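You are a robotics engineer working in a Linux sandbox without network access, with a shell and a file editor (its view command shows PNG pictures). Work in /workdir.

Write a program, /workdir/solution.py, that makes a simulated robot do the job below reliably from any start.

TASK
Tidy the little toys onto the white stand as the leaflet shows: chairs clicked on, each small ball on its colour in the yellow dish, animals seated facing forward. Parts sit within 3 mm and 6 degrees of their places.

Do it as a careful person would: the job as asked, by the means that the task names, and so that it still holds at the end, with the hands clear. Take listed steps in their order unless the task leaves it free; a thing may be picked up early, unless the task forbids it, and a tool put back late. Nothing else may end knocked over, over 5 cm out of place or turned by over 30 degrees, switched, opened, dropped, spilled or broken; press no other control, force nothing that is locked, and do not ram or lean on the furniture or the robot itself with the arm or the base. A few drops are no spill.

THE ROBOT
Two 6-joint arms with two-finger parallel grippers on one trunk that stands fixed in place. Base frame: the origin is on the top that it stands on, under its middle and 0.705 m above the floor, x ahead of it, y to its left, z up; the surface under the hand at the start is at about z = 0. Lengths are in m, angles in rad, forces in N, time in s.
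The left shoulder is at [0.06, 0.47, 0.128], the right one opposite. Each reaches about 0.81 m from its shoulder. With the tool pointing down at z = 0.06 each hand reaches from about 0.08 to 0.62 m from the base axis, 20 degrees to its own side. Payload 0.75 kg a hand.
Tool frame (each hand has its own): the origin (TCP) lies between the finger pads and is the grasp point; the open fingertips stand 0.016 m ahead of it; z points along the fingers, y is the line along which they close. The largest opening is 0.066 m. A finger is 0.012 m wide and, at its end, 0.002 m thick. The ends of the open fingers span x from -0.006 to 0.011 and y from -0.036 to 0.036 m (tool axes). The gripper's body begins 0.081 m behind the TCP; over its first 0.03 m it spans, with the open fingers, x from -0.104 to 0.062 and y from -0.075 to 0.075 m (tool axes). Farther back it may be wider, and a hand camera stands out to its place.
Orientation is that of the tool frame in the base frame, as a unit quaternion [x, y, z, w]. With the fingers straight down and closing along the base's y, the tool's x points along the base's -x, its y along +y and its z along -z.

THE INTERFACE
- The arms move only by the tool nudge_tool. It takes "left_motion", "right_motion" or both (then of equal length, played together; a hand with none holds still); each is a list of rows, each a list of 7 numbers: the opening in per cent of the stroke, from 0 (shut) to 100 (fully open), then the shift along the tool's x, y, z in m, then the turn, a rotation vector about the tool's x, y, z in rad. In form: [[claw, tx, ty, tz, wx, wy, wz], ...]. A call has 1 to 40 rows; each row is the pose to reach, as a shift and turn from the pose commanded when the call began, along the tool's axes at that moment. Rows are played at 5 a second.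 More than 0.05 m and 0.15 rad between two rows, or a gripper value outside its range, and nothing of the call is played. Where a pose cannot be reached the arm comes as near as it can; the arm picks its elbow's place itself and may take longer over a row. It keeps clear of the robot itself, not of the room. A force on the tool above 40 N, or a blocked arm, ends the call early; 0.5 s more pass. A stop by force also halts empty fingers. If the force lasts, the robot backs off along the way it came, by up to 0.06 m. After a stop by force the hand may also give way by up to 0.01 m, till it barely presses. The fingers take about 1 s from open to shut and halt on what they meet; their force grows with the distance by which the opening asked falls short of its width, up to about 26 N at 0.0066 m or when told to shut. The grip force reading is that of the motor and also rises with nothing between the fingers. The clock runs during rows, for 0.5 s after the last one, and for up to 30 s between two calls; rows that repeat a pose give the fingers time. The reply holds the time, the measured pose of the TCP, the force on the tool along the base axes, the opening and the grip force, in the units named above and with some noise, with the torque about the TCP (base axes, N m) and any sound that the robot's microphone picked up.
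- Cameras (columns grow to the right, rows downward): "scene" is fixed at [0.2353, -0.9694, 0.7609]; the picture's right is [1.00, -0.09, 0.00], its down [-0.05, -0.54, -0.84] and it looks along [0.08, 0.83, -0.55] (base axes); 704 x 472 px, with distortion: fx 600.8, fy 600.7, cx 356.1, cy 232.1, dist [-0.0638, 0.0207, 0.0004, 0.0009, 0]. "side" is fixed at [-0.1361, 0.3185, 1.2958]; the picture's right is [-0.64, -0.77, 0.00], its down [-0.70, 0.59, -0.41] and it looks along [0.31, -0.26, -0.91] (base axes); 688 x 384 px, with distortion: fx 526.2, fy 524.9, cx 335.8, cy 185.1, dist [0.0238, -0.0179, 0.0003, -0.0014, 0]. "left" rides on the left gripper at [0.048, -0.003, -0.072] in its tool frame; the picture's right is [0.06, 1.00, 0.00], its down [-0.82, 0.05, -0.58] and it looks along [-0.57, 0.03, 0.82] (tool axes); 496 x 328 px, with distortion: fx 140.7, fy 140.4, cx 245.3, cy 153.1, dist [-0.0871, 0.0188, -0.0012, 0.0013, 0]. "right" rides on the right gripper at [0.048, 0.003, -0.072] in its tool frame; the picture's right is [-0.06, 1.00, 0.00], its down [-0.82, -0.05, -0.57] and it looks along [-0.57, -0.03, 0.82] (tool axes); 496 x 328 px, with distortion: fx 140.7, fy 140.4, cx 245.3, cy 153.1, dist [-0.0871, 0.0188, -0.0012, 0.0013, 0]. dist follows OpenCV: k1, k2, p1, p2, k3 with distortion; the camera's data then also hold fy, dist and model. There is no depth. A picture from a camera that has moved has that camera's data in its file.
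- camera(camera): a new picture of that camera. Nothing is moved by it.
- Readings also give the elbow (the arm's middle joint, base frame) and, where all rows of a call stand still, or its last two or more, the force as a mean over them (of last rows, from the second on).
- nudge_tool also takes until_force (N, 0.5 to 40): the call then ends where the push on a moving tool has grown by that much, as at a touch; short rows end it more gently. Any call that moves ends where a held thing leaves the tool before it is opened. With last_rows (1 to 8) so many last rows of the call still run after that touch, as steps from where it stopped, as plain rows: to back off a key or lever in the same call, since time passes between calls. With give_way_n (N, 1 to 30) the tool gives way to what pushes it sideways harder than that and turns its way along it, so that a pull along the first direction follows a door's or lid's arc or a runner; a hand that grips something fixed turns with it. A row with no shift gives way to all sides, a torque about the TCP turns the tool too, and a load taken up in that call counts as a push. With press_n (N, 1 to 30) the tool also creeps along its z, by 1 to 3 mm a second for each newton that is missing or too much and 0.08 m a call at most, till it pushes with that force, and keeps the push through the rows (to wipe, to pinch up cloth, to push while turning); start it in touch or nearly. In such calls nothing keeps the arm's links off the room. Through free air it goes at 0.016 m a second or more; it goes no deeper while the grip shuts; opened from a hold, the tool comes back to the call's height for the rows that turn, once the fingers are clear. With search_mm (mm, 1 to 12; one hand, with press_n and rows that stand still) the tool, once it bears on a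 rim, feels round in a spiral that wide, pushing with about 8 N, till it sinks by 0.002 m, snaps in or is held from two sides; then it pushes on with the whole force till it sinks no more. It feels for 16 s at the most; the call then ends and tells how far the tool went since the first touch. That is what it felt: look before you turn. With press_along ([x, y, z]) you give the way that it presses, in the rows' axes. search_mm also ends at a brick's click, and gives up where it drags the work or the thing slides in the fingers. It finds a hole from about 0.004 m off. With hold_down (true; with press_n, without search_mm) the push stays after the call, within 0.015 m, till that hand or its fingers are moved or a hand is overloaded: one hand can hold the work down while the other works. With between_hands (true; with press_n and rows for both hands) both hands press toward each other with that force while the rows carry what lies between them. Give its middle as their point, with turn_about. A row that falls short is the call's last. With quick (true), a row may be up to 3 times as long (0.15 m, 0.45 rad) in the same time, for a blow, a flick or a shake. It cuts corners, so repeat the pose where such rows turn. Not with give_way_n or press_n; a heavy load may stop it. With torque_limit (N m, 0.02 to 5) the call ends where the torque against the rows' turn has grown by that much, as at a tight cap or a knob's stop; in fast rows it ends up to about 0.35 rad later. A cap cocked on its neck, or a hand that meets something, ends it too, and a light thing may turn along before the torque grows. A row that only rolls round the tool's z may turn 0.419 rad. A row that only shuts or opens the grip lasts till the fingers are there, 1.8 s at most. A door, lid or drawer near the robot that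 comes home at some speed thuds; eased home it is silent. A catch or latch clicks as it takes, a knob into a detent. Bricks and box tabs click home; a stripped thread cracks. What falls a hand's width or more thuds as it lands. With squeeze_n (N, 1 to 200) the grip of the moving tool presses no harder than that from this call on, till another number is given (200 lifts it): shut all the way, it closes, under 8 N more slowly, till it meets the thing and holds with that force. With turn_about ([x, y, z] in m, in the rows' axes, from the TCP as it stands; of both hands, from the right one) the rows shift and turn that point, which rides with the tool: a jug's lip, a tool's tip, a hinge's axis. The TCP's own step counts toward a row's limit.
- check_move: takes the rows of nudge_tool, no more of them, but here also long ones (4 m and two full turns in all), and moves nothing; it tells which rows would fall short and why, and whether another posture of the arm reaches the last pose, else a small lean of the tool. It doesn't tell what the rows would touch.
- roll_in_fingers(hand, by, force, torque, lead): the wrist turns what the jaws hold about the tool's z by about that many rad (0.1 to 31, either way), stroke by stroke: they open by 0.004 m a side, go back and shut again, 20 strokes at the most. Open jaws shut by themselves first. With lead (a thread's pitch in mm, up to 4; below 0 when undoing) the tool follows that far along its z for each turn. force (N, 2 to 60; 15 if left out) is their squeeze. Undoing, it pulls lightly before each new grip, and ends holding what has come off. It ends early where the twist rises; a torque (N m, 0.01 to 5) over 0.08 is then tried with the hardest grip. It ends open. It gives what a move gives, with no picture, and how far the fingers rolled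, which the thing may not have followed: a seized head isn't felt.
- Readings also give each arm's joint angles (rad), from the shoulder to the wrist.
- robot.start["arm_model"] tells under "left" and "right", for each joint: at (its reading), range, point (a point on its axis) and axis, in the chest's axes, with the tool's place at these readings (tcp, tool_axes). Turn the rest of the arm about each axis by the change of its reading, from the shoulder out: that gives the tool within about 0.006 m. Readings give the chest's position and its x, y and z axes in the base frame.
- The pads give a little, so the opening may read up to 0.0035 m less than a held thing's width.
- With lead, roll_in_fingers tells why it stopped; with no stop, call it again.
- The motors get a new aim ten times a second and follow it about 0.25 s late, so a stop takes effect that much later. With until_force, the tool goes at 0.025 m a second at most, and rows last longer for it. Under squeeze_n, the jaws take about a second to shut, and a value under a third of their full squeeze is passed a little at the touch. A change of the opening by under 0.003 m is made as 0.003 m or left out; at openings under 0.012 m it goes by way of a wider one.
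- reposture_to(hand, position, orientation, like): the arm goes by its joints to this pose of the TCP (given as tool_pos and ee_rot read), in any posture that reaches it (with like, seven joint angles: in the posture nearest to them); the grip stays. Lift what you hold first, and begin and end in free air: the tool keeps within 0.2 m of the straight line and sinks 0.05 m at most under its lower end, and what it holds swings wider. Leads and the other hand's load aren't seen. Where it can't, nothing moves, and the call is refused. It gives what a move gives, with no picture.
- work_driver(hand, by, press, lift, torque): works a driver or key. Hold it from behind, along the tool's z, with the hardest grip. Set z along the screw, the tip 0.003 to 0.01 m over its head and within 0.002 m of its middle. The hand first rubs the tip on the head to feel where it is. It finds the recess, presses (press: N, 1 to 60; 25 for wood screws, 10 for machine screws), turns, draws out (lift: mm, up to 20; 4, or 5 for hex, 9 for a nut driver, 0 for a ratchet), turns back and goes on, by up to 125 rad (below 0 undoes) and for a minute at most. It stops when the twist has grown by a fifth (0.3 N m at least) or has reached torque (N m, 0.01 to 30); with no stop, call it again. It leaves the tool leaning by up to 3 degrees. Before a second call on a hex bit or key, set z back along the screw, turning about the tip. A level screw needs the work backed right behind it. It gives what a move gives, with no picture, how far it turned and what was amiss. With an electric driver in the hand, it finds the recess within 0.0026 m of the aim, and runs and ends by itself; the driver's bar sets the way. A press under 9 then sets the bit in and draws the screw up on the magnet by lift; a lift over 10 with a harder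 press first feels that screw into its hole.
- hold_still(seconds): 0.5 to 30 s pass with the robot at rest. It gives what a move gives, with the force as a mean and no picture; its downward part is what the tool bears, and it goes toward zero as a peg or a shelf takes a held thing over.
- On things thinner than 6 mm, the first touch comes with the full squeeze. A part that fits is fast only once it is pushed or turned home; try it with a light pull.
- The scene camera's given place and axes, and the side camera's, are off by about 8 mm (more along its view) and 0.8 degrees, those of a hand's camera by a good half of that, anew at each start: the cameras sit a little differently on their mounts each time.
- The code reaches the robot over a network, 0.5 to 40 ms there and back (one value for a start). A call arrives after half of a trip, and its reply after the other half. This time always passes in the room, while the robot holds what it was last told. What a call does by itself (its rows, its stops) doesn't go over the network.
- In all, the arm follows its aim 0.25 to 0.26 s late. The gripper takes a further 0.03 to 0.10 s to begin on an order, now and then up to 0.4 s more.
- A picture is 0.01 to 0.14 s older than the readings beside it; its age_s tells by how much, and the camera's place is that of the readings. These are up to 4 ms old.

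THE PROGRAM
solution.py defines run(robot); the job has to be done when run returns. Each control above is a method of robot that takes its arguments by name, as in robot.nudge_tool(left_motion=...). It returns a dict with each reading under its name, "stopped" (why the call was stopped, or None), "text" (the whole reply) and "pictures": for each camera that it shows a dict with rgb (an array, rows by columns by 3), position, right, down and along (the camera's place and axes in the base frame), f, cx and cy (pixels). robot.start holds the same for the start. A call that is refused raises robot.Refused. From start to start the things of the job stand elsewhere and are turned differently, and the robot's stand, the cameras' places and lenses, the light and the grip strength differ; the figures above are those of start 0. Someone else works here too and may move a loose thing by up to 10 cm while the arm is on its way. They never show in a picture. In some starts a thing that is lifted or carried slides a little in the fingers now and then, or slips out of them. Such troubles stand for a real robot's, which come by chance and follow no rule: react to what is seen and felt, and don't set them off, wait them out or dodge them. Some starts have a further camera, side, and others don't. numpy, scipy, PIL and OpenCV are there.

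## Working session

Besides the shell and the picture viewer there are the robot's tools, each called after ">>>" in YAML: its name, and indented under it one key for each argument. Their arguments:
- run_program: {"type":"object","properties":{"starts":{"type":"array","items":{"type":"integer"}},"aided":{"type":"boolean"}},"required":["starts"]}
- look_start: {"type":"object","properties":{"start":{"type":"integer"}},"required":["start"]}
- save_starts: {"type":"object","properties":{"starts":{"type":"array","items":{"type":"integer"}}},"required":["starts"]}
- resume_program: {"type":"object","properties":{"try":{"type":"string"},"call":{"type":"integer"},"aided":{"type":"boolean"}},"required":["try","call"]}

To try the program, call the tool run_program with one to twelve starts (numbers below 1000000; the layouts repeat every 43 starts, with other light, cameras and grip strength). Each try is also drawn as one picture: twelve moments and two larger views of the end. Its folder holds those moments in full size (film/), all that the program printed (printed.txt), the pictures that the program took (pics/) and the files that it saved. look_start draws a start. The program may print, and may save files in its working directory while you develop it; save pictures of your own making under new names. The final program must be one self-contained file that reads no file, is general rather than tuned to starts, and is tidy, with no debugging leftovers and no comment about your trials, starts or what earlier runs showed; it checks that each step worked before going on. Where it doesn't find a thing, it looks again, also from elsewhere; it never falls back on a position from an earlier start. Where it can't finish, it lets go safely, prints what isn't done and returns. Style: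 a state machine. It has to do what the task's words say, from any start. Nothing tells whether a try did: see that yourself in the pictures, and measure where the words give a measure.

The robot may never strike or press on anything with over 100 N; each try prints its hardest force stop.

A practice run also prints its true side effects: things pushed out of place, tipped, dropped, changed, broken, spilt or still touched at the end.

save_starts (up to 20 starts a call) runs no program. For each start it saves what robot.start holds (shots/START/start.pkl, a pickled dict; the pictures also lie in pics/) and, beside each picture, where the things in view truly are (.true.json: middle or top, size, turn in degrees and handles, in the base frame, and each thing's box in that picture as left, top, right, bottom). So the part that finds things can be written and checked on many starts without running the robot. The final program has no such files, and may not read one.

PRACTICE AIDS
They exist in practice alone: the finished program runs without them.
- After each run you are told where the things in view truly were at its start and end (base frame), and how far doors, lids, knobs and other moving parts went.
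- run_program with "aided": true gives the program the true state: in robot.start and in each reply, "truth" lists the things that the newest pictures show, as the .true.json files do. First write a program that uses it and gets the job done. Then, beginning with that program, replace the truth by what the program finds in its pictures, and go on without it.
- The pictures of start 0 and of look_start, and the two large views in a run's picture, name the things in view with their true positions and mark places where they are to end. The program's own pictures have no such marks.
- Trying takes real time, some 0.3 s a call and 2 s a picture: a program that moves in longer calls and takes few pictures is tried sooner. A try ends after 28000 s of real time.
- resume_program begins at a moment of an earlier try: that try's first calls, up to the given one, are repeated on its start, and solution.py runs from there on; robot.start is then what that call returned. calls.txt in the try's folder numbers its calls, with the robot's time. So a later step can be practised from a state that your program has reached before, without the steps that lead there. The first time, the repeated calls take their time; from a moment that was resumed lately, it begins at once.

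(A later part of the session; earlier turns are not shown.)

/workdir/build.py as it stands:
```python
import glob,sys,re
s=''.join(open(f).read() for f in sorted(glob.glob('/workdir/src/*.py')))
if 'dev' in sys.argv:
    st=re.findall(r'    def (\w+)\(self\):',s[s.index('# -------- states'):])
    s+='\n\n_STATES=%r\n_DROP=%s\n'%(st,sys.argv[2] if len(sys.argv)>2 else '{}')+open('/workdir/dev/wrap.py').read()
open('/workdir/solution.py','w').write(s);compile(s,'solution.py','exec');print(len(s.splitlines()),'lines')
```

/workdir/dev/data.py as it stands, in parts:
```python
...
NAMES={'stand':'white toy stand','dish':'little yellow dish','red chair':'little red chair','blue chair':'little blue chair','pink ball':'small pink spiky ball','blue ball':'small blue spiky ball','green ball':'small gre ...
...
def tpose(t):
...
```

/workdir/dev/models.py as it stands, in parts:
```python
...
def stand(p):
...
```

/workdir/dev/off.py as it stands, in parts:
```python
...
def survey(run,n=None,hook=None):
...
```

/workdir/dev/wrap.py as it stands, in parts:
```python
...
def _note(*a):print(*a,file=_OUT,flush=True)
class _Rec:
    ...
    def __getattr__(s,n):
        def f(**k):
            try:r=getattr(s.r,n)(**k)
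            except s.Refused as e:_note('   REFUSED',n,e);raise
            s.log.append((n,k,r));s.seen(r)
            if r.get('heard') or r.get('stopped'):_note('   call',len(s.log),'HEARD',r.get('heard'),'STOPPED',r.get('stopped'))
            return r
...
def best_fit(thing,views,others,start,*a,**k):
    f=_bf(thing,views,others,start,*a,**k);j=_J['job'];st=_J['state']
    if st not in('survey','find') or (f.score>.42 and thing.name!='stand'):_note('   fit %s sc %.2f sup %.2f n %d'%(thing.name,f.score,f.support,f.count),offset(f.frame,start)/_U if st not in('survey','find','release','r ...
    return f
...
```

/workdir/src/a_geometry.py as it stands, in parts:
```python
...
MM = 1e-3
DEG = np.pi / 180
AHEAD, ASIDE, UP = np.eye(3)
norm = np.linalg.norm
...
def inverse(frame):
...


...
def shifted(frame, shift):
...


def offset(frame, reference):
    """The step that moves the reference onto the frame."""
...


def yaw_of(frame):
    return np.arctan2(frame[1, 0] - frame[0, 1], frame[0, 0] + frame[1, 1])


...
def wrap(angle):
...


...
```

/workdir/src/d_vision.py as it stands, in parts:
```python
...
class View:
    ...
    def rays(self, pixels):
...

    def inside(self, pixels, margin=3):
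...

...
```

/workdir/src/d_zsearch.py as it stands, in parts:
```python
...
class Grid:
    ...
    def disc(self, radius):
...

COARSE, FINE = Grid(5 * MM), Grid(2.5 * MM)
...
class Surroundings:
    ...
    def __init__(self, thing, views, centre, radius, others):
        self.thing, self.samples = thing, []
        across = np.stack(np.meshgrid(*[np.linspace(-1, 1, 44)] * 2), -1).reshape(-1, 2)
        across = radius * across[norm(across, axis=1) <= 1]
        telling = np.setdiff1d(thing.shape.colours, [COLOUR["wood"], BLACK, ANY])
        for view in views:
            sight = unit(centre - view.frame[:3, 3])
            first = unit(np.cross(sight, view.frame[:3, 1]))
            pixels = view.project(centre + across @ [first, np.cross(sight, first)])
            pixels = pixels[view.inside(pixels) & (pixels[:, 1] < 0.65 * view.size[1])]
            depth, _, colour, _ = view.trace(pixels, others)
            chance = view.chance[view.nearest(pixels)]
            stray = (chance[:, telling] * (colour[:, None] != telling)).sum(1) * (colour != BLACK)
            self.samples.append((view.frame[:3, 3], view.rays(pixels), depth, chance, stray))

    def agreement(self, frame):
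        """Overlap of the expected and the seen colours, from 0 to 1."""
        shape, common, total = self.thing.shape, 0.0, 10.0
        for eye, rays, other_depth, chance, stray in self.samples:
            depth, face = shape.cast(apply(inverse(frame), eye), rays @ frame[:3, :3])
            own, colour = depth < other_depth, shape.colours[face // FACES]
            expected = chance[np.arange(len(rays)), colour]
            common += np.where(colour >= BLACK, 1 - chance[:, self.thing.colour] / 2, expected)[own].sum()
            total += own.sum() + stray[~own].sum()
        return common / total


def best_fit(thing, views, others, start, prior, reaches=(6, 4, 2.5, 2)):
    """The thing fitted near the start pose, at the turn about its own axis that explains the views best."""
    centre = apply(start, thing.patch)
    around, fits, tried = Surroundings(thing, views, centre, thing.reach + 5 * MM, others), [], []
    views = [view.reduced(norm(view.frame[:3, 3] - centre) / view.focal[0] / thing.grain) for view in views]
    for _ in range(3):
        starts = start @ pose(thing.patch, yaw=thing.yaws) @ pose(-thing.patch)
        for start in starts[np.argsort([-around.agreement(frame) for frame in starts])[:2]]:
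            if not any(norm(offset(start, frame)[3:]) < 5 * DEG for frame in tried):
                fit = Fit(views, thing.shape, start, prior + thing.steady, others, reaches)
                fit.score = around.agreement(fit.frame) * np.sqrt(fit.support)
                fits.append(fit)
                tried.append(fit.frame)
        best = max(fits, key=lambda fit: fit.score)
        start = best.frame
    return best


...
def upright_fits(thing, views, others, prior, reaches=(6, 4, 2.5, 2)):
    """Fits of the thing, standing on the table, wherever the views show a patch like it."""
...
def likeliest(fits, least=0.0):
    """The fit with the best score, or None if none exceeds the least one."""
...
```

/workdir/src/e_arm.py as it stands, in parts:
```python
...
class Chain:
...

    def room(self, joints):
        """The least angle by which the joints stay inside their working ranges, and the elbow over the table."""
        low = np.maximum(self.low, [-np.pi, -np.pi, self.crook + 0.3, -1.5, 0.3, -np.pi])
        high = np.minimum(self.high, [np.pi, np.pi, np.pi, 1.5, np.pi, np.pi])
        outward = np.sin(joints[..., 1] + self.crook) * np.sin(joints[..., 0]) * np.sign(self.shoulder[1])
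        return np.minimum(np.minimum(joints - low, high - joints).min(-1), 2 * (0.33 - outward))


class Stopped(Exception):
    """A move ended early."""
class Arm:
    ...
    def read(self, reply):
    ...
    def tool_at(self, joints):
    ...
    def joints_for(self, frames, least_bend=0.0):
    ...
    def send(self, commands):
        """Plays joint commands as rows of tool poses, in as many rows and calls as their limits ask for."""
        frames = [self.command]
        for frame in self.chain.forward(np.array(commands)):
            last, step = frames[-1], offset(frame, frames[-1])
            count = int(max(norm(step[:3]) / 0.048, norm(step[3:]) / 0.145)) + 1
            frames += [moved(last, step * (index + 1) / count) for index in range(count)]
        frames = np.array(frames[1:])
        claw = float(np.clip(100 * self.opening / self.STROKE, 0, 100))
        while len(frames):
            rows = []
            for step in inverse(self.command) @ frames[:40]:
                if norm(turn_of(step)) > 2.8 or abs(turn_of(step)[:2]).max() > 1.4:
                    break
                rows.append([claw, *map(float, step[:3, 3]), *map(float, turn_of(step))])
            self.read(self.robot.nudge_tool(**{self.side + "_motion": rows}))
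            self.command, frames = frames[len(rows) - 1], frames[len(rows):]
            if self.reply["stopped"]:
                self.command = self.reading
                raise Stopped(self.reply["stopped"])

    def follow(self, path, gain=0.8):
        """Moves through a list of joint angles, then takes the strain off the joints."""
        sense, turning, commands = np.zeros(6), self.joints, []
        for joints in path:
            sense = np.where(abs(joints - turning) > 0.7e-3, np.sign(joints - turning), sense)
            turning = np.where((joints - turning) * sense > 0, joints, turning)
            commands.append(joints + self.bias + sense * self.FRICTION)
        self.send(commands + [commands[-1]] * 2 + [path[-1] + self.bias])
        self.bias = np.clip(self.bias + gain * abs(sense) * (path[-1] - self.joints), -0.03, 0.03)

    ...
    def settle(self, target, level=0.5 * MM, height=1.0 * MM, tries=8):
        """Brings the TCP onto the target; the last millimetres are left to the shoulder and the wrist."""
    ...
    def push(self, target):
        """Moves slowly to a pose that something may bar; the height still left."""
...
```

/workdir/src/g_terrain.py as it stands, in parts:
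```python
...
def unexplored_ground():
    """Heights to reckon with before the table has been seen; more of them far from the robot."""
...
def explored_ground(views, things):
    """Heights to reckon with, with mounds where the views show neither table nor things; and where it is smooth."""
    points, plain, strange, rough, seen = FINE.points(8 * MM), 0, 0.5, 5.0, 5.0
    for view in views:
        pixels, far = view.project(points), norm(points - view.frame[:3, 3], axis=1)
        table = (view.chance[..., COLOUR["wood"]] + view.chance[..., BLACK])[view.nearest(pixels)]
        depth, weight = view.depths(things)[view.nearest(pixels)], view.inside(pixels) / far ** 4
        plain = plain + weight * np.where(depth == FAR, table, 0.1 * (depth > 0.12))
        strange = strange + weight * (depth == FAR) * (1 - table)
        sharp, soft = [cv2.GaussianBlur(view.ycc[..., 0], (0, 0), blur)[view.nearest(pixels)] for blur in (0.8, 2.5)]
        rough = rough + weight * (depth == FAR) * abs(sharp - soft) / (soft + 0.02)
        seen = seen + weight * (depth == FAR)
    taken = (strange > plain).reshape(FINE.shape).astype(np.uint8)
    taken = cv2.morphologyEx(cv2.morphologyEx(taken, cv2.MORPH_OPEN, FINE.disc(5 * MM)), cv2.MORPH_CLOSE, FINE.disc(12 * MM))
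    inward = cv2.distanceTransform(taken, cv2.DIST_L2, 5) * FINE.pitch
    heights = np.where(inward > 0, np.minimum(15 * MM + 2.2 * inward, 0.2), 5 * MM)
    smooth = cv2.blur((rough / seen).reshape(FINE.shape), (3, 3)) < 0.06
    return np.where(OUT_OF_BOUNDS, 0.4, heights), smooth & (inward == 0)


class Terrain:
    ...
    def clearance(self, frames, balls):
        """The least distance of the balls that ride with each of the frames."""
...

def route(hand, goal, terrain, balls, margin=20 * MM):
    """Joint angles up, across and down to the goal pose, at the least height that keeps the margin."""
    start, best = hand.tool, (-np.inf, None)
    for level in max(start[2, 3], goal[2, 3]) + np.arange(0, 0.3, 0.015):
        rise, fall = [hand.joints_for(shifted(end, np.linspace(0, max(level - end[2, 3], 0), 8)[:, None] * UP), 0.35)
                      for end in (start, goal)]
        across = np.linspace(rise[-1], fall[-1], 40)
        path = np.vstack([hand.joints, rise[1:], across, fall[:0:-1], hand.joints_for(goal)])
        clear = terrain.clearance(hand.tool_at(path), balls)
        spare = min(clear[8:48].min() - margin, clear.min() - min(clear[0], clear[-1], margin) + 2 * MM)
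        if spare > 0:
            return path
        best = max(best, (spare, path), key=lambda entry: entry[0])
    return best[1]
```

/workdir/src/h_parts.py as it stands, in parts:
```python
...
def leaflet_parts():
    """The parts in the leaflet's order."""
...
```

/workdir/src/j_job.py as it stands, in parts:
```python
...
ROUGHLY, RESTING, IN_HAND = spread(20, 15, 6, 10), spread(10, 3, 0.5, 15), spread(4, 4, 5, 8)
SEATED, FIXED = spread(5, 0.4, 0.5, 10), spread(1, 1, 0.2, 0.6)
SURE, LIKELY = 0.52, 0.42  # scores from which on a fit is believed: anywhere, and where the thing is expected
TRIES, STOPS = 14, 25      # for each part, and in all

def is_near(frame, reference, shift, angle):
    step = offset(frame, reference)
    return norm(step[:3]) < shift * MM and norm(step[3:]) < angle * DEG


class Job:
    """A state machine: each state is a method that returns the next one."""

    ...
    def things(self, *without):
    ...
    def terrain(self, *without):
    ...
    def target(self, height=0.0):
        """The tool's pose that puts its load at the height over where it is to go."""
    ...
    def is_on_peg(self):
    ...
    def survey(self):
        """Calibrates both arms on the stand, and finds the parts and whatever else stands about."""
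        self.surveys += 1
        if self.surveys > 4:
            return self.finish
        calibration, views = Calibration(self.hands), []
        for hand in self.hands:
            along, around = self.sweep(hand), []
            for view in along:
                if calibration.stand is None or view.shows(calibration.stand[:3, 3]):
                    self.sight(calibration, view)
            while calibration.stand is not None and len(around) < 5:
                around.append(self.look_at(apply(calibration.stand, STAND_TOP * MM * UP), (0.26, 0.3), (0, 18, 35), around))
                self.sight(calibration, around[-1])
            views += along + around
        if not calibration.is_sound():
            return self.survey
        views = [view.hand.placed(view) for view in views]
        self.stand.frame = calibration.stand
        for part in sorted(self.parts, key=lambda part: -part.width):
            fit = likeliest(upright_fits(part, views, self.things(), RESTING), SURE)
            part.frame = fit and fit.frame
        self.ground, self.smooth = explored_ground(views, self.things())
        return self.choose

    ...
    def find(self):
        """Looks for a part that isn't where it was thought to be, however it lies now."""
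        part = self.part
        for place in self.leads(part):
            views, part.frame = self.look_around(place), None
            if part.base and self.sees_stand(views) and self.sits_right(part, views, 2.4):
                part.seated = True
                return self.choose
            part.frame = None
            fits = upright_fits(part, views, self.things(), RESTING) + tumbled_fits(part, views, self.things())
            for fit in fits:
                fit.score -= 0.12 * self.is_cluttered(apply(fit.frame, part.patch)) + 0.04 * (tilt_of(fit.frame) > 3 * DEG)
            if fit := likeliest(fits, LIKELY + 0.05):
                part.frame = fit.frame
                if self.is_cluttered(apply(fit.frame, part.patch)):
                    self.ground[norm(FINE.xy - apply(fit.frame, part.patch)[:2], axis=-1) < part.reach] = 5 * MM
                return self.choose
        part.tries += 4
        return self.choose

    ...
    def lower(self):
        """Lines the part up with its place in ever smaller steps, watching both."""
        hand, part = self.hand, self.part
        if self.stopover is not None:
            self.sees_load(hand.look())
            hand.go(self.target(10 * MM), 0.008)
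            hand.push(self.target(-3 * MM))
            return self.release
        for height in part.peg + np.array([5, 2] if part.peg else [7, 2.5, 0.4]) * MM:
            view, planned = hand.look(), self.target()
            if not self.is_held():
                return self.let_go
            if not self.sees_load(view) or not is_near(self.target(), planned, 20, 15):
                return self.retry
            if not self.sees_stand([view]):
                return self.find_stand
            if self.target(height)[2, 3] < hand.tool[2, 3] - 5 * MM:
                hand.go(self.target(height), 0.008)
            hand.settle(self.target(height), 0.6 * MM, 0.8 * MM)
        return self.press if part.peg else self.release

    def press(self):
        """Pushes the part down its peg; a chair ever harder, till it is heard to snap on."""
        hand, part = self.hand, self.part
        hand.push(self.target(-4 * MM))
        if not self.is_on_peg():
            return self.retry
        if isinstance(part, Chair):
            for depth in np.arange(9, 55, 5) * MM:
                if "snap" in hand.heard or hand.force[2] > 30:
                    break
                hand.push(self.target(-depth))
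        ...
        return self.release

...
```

```bash
cd /workdir && ls runs/*/log.pkl && python - <<'E'
def sub(f,a,b):
    s=open(f).read();assert s.count(a)==1,(f,a,s.count(a));open(f,'w').write(s.replace(a,b))
sub('src/d_zsearch.py','''        self.thing, self.samples = thing, []
        across = np.stack(np.meshgrid(*[np.linspace(-1, 1, 44)] * 2), -1).reshape(-1, 2)
        across = radius * across[norm(across, axis=1) <= 1]
''','''        self.thing, self.samples = thing, []
        across = np.stack(np.meshgrid(*[np.linspace(-radius, radius, 44)] * 2), -1)
''')
sub('src/d_zsearch.py','''            pixels = pixels[view.inside(pixels) & (pixels[:, 1] < 0.65 * view.size[1])]
''','''            taken = (norm(across, axis=-1) <= radius) & view.inside(pixels) & (pixels[..., 1] < 0.65 * view.size[1])
            pixels = pixels[taken]
''')
sub('src/d_zsearch.py','view.rays(pixels), depth, chance, stray))','view.rays(pixels), taken, depth, chance, stray))')
sub('src/d_zsearch.py','''        """Overlap of the expected and the seen colours, from 0 to 1."""''','''        """Overlap of the expected and the seen colours, on the thing and just around it, from 0 to 1."""''')
sub('src/d_zsearch.py','for eye, rays, other_depth, chance, stray in','for eye, rays, taken, other_depth, chance, stray in')
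sub('src/d_zsearch.py','''            total += own.sum() + stray[~own].sum()
''','''            cover = np.zeros(taken.shape, np.uint8)
            cover[taken] = own
            total += own.sum() + stray[cv2.dilate(cover, COARSE.disc(10 * MM))[taken] > own].sum()
''')
sub('src/d_zsearch.py','around.agreement(fit.frame) * np.sqrt(fit.support)','around.agreement(fit.frame) * fit.support')
sub('src/a_geometry.py','''def yaw_of(frame):''','''def is_near(frame, reference, shift, angle):
    """Whether two poses agree within the shift (mm) and the angle (degrees)."""
    step = offset(frame, reference)
    return norm(step[:3]) < shift * MM and norm(step[3:]) < angle * DEG


def yaw_of(frame):''')
sub('src/j_job.py','''def is_near(frame, reference, shift, angle):
    step = offset(frame, reference)
    return norm(step[:3]) < shift * MM and norm(step[3:]) < angle * DEG


''','')
sub('src/e_arm.py','''            if self.reply["stopped"]:
                self.command = self.reading
                raise Stopped(self.reply["stopped"])
''','''            if self.reply["stopped"] or "out of reach" in self.reply["text"] or not is_near(self.reading, self.command, 70, 10):
                raise Stopped
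''')
sub('src/e_arm.py','''        for joints in path:
            sense''','''        path = self.chain.within_reach(path)
        for joints in path:
            sense''')
sub('src/e_arm.py','''    def room(self, joints):''','''    def within_reach(self, joints):
        return np.clip(joints, self.low + 0.02, self.high - 0.02)

    def room(self, joints):''')
s=open('src/g_terrain.py').read()
s=s[:s.index('def route')]+'''def route(hand, goal, terrain, balls, margin=20 * MM):
    """Joint angles up, across and down to the goal pose, at the least height that keeps the margin."""
    start, choices = hand.tool, []
    for level in max(start[2, 3], goal[2, 3]) + np.arange(0, 0.24, 0.015):
        rise, fall = [hand.joints_for(shifted(end, np.linspace(0, max(level - end[2, 3], 0), 8)[:, None] * UP), 0.35)
                      for end in (start, goal)]
        across = np.linspace(*hand.chain.within_reach([rise[-1], fall[-1]]), 40)
        path = hand.chain.within_reach(np.vstack([hand.joints, rise[1:], across, fall[:0:-1], hand.joints_for(goal)]))
        clear = terrain.clearance(hand.tool_at(path), balls)
        wanted = np.minimum(np.repeat([clear[0], margin, clear[-1]], [8, 40, 8]), margin)
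        choices.append((norm(np.maximum(wanted - clear, 0)) + 0.03 * level, path))
    return min(choices, key=lambda choice: choice[0])[1]
'''
s=s.replace('np.minimum(15 * MM + 2.2 * inward, 0.2)','np.minimum(15 * MM + 2.2 * inward, unexplored_ground() + 0.06)')
open('src/g_terrain.py','w').write(s)
E
cat > dev/e8.py <<'E'
import sys;sys.path.insert(0,'/workdir/dev')
from off import *
for run in sys.argv[1:]:
    try:r,H,cal,stand,V,T=survey(run)
    except (AttributeError,FileNotFoundError):r,H,cal,stand,V,T=survey(run,70)
    C=cal.stand@inverse(data.tpose(T['white toy stand']));things=[(stand.shape,stand.frame)];out=[]
    for p in sorted(leaflet_parts(),key=lambda p:-p.width):
        tp=C@data.tpose(T[data.NAMES[p.name]]);fits=upright_fits(p,V,things,RESTING)
        good=[f for f in fits if is_near(f.frame,tp,12,12 if 'ball' not in p.name else 999)];bad=[f for f in fits if f not in good]
        out.append('%s %s|%s'%(p.name,*['%.2f(%.2f)'%(likeliest(g).score,likeliest(g).support) if g else '--' for g in(good,bad)]))
        f=likeliest(fits,.35)
        if f:things.append((p.shape,f.frame))
    print(run,'  '.join(out),flush=True)
E
python dev/e8.py 018_start0 018_start1 018_start2 014_start25
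```

```text
runs/005_start0/log.pkl
runs/006_start3/log.pkl
runs/006_start8/log.pkl
runs/007_start0/log.pkl
runs/007_start8/log.pkl
runs/008_start11/log.pkl
runs/008_start3/log.pkl
runs/009_start11/log.pkl
runs/009_start3/log.pkl
runs/010_start11/log.pkl
runs/010_start3/log.pkl
runs/011_start11/log.pkl
runs/012_start32/log.pkl
runs/012_start8/log.pkl
runs/013_start0/log.pkl
runs/014_start0/log.pkl
runs/014_start25/log.pkl
runs/018_start0/log.pkl
runs/018_start1/log.pkl
runs/018_start2/log.pkl
018_start0 dish 0.74(0.89)|0.12(0.33)  blue chair 0.76(0.85)|0.37(0.54)  red chair 0.80(0.90)|0.20(0.46)  blue ball 0.72(0.78)|0.29(0.41)  pink ball 0.78(0.88)|0.13(0.43)  green ball 0.77(0.85)|0.26(0.33)  rabbit 0.76(0.86)|0.21(0.34)  bear 0.62(0.79)|0.14(0.38)
018_start1 dish 0.76(0.91)|0.06(0.23)  blue chair 0.82(0.90)|0.31(0.45)  red chair 0.81(0.89)|0.15(0.41)  blue ball 0.80(0.86)|0.25(0.40)  pink ball 0.70(0.80)|0.08(0.44)  green ball 0.81(0.91)|0.25(0.34)  rabbit 0.65(0.79)|0.23(0.36)  bear 0.53(0.75)|0.19(0.39)
018_start2 dish 0.67(0.85)|0.11(0.32)  blue chair 0.79(0.87)|0.33(0.55)  red chair 0.79(0.87)|0.14(0.37)  blue ball 0.71(0.79)|0.29(0.41)  pink ball 0.73(0.82)|0.14(0.45)  green ball 0.79(0.89)|0.31(0.39)  rabbit 0.60(0.80)|0.25(0.37)  bear 0.64(0.81)|0.14(0.37)
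014_start25 dish 0.64(0.81)|0.09(0.26)  blue chair 0.86(0.93)|0.29(0.46)  red chair 0.83(0.91)|0.13(0.41)  blue ball 0.76(0.86)|0.30(0.44)  pink ball 0.74(0.87)|0.13(0.31)  green ball 0.79(0.89)|0.29(0.37)  rabbit 0.66(0.82)|0.16(0.25)  bear 0.63(0.77)|0.14(0.39)
```

```bash
cd /workdir && grep -h "push from" runs/018_*/notes.txt | head -40; grep -h -A12 "^LOWER .* ball" runs/018_start0/notes.txt | cut -c1-170 | head -40; grep -h "settle" runs/018_*/notes.txt | awk '{print $2,$3}' | sort | uniq -c
```

```text
   push from [ 0.6 -0.1 17.1  0.7 -0.8  0.3] to [ 1.6 -1.5  4.1 -0.5 -0.2  0.2] f [ 3.1 -2.9  0.9]
   push from [ 0.4 -0.4 17.3 -0.6 -0.6  0.4] to [-0.4 -0.4  4.3 -0.3 -0.2  0.1] f [0.5 1.2 2.1]
   push from [ 0.3 -0.2 22.   0.5 -0.3 -0. ] to [ 1.2 -1.9  3.8 -0.4 -0.2 -0. ] f [ 2.9 -5.2  3.1]
   push from [ 0.5 -0.  17.   0.5  0.2 -0.2] to [ 2.8 -2.4 15.4 -0.8 -0.7 -0.1] f [-0.4  1.2 19.3]
   push from [ 0.5 -0.1 17.8 -1.1 -0.4 -0.3] to [-1.4 -0.7  4.5 -0.5 -0.2 -0.1] f [-1.5  0.4  7. ]
   push from [-0.1 -0.  16.9  0.2 -0.1  0. ] to [ 0.8 -1.9  5.4 -0.7 -0.4 -0.3] f [ 5.8 -8.3  5.1]
   push from [-0.4  0.4 20.7  0.9  0.3  0. ] to [ 1.5 -1.4  4.  -0.4 -0.4 -0.2] f [ 7.3 -8.2  5.6]
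   push from [ 1.1  0.7 12.2 -0.1 -0.2  0. ] to [-0.1  1.5  5.6  0.5  0.4 -0.2] f [1.5 2.6 2.7]
   push from [-0.2  0.5 17.3  0.3 -0.   0.2] to [-0.1 -0.2  3.9 -0.2  0.  -0.1] f [-6.7  8.3 -2.1]
   push from [-0.2  0.  16.2  0.9  0.6  0. ] to [-0.8 -0.9  4.5 -0.2  0.2 -0. ] f [ 5.7 -6.9 11.1]
   push from [ 0.4  0.1 20.7  1.3  0.4  0.3] to [ 0.4 -1.2  3.9 -0.3  0.1 -0.1] f [-1.1  0.3  1.6]
LOWER blue ball right call 140 t 329
   fit blue ball sc 0.86 sup 0.88 n 24 [ 0.1 -0.  -0.1  0.   0.   0. ] EST [-0.7 -3.3 41.3 -0.5 -1.3  0.2] TRUE [ 0.1 -3.7 42.2]
   settle True 0 [ 0.4 -0.   0.3  0.1  0.  -0.1]
   fit blue ball sc 0.86 sup 0.86 n 21 [ 0.  -0.   0.2  0.  -0.  -0. ] EST [-1.4 -0.8  7.6  0.   0.1 -0.2] TRUE [-0.4 -0.6  8.2]
   settle True 7 [-0.1 -0.5  0.4 -0.7  0.3 -0.5]
   fit blue ball sc 0.86 sup 0.89 n 26 [-0.2 -0.4  0.1 -0.  -0.  -0. ] EST [-0.2 -2.   3.3 -0.5 -0.6 -0.5] TRUE [ 0.4 -1.8  4.2]
   settle True 2 [ 0.2 -0.5 -0.4 -0.7  0.2  0.2]
RELEASE blue ball right call 153 t 344
   fit blue ball sc 0.87 sup 0.93 n 37  EST [-0.7 -0.7  0.   0.   0.  -0. ] TRUE [-0.4 -0.6  0.2]
PLAN pink ball right call 157 t 349
   grip lean 0 head 30 stopover None
APPROACH pink ball right call 157 t 349
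   fit pink ball sc 0.87 sup 0.92 n 36 [-0.2 -0.4  0.1 -0.  -0.  -0. ] 
--
LOWER pink ball right call 168 t 371
   fit pink ball sc 0.75 sup 0.75 n 18 [-0.1 -0.5  0.4 -0.  -0.  -0. ] EST [ 1.2 -1.2 43.3 -0.3 -0.7  0.2] TRUE [ 0.4 -1.5 44.2]
   settle True 3 [ 0.4 -0.1  0.7  0.2  0.3 -0.3]
   fit pink ball sc 0.77 sup 0.84 n 25 [-0.3  1.1  2.  -0.  -0.  -0. ] EST [ 0.6 -0.3  9.7 -0.2  0.2 -0.3] TRUE [ 0.6 -0.5  8.2]
   settle True 0 [-0.2  0.1  0.6  0.1  0.1  0. ]
   fit pink ball sc 0.71 sup 0.76 n 19 [-0.3 -0.4 -0.5 -0.   0.  -0. ] EST [ 1.4 -1.   2.4  0.   0.1 -0. ] TRUE [1.8 0.2 2.2]
   settle True 1 [ 0.1  0.3  0.6  0.4 -0.1  0.1]
RELEASE pink ball right call 177 t 380
   fit pink ball sc 0.85 sup 0.90 n 34  EST [-0.4 -0.3  0.  -0.  -0.  -0. ] TRUE [-0.2  0.6  0.2]
PLAN green ball right call 181 t 386
   grip lean 0 head 150 stopover None
APPROACH green ball right call 181 t 386
   fit green ball sc 0.88 sup 0.92 n 37 [-1.2  0.   0.6 -0.  -0.  -0. ] 
--
LOWER green ball right call 192 t 412
   fit green ball sc 0.78 sup 0.79 n 19 [-1.1 -0.7 -0.6 -0.  -0.   0. ] EST [ 1.1 -2.3 48.1  0.3 -0.4 -0.1] TRUE [-1.2  0.2 51.2]
   settle True 6 [ 0.  -0.4 -0.3  1.1 -0.5  0.2]
   fit green ball sc 0.75 sup 0.71 n 16 [ 1.1  0.5  1.4  0.   0.  -0. ] EST [ 0.9 -1.8  7.9  0.7  0.9  0.1] TRUE [-0.2  0.   9.2]
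   settle True 5 [-0.4  0.1  0.3  0.  -0.1  0.3]
   fit green ball sc 0.79 sup 0.79 n 19 [ 0.5  0.   0.8 -0.   0.   0. ] EST [ 0.9 -3.1  3.8  0.1 -0.   0.2] TRUE [ 0.4 -2.1  4.2]
   settle True 6 [-0.2 -0.5  0.6 -0.6  0.3  0.2]
RELEASE green ball right call 214 t 439
   fit green ball sc 0.84 sup 0.90 n 35  EST [ 0.4 -0.2  0.  -0.   0.  -0. ] TRUE [-0.2  0.   0.2]
PLAN rabbit right call 218 t 445
   grip lean 12 head -70 stopover None
APPROACH rabbit right call 218 t 445
      8 False 3
     19 False 8
     17 True 0
     48 True 1
     40 True 2
     18 True 3
     14 True 4
      7 True 5
      7 True 6
      4 True 7
```

```bash
cd /workdir && cat > dev/sub.py <<'E'
def sub(f,a,b):
    f='/workdir/'+f if '/' in f else '/workdir/src/'+f
    s=open(f).read();assert s.count(a)==1,(f,a,s.count(a));open(f,'w').write(s.replace(a,b))
E
python - <<'E'
import sys;sys.path.insert(0,'dev')
from sub import sub
sub('j_job.py','SURE, LIKELY = 0.52, 0.42','SURE, LIKELY = 0.46, 0.35')
sub('j_job.py','''            fit = likeliest(upright_fits(part, views, self.things(), RESTING), SURE)''','''            fit = likeliest(upright_fits(part, views, self.things(), RESTING), LIKELY + 0.05)''')
sub('j_job.py','fit.score -= 0.12 * self','fit.score -= 0.1 * self')
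sub('j_job.py','''        for height in part.peg + np.array([5, 2] if part.peg else [7, 2.5, 0.4]) * MM:''','''        for height in part.peg + np.array([5.5, 2.5] if part.peg else [8, 4, 1.5]) * MM:''')
sub('j_job.py','''            hand.settle(self.target(height), 0.6 * MM, 0.8 * MM)
        return self.press if part.peg else self.release
''','''            hand.settle(self.target(height), 0.6 * MM, 0.8 * MM, 5)
        return self.release if isinstance(part, Ball) else self.press
''')
sub('j_job.py','''        """Pushes the part down its peg; a chair ever harder, till it is heard to snap on."""
        hand, part = self.hand, self.part
        hand.push(self.target(-4 * MM))
        if not self.is_on_peg():
''','''        """Pushes the part onto its seat; a chair ever harder, till it is heard to snap on."""
        hand, part = self.hand, self.part
        hand.push(self.target((-4 if part.peg else -1.5) * MM))
        if part.peg and not self.is_on_peg():
''')
sub('dev/wrap.py','f.score>.42 and','f.score>.36 and')
sub('dev/wrap.py','''            if r.get('heard') or r.get('stopped'):''','''            if 'out of reach' in r['text']:_note('   call',len(s.log),'REACH',[l for l in r['text'].split('\\n') if 'out of reach' in l])
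            if r.get('heard') or r.get('stopped'):''')
E
cat > dev/rep.py <<'E'
import sys,glob,re
for d in sorted(glob.glob('/workdir/runs/%s_*'%sys.argv[1]),key=lambda d:int(d.split('start')[-1])):
    t=open(d+'/notes.txt').read();L=t.split('\n');out=[]
    for l in L:
        m=re.match(r'FINAL (.*) tries (\d+) (\w+) (?:TRUE \[(.*)\](?: yaw (\S+) tilt (\S+))?)?',l)
        if m:
            v=[float(x) for x in (m[4] or '99 99 99').split()];e=sum(x*x for x in v)**.5
            out.append('%s%s %.1f%s%s'%(''.join(w[0] for w in m[1].split()) if ' ' in m[1] else m[1][:4],'' if m[2]=='1' else 'x'+m[2],e,'/%s'%m[5] if m[5] and abs(float(m[5]))>1 else '',('' if m[3]=='True' else ' NOT')+(' tilt'+m[6] if m[6] and float(m[6])>1 else '')))
    print(d.split('/')[-1],' | '.join(out),[l[7:] for l in L if l.startswith('EVENTS')][0],[l[4:] for l in L if l.startswith('END')][0],'stops',t.count('STOPPED stopped'),'reach',t.count('REACH'),'TRACEBACK'*('Traceback' in t))
E
python dev/rep.py 018; python build.py dev
```

```text
018_start0 bc 0.6 | rc 0.5 | dish 0.5 | bb 0.7 | pb 0.7 | gb 0.3 | rabbx14 4.2 NOT | bear 1.5 [] real 1329 s, cpu 85 s, clock 1236 stops 0 reach 0 
018_start1 bc 0.6/-3 | rc 1.1 | dish 0.5 | bb 0.4 | pb 0.2 | gb 0.2 | rabbx2 0.9 | bearx15 324.1/126 NOT ['retry:blue chair', 'recover:rabbit', 'find:bear', 'find:bear', 'find:bear', 'recover:bear'] real 995 s, cpu 103 s, clock 1035 stops 2 reach 0 
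018_start2 bc 0.7 | rc 0.6 | dish 0.8 | bb 0.5 | pb 0.8 | gb 0.2 | rabbx14 3.3 NOT | bearx16 334.5/102 NOT ['find:rabbit', 'find:bear', 'find:bear', 'find:bear', 'recover:bear', 'find:bear'] real 1470 s, cpu 192 s, clock 1434 stops 1 reach 0 
1689 lines
```

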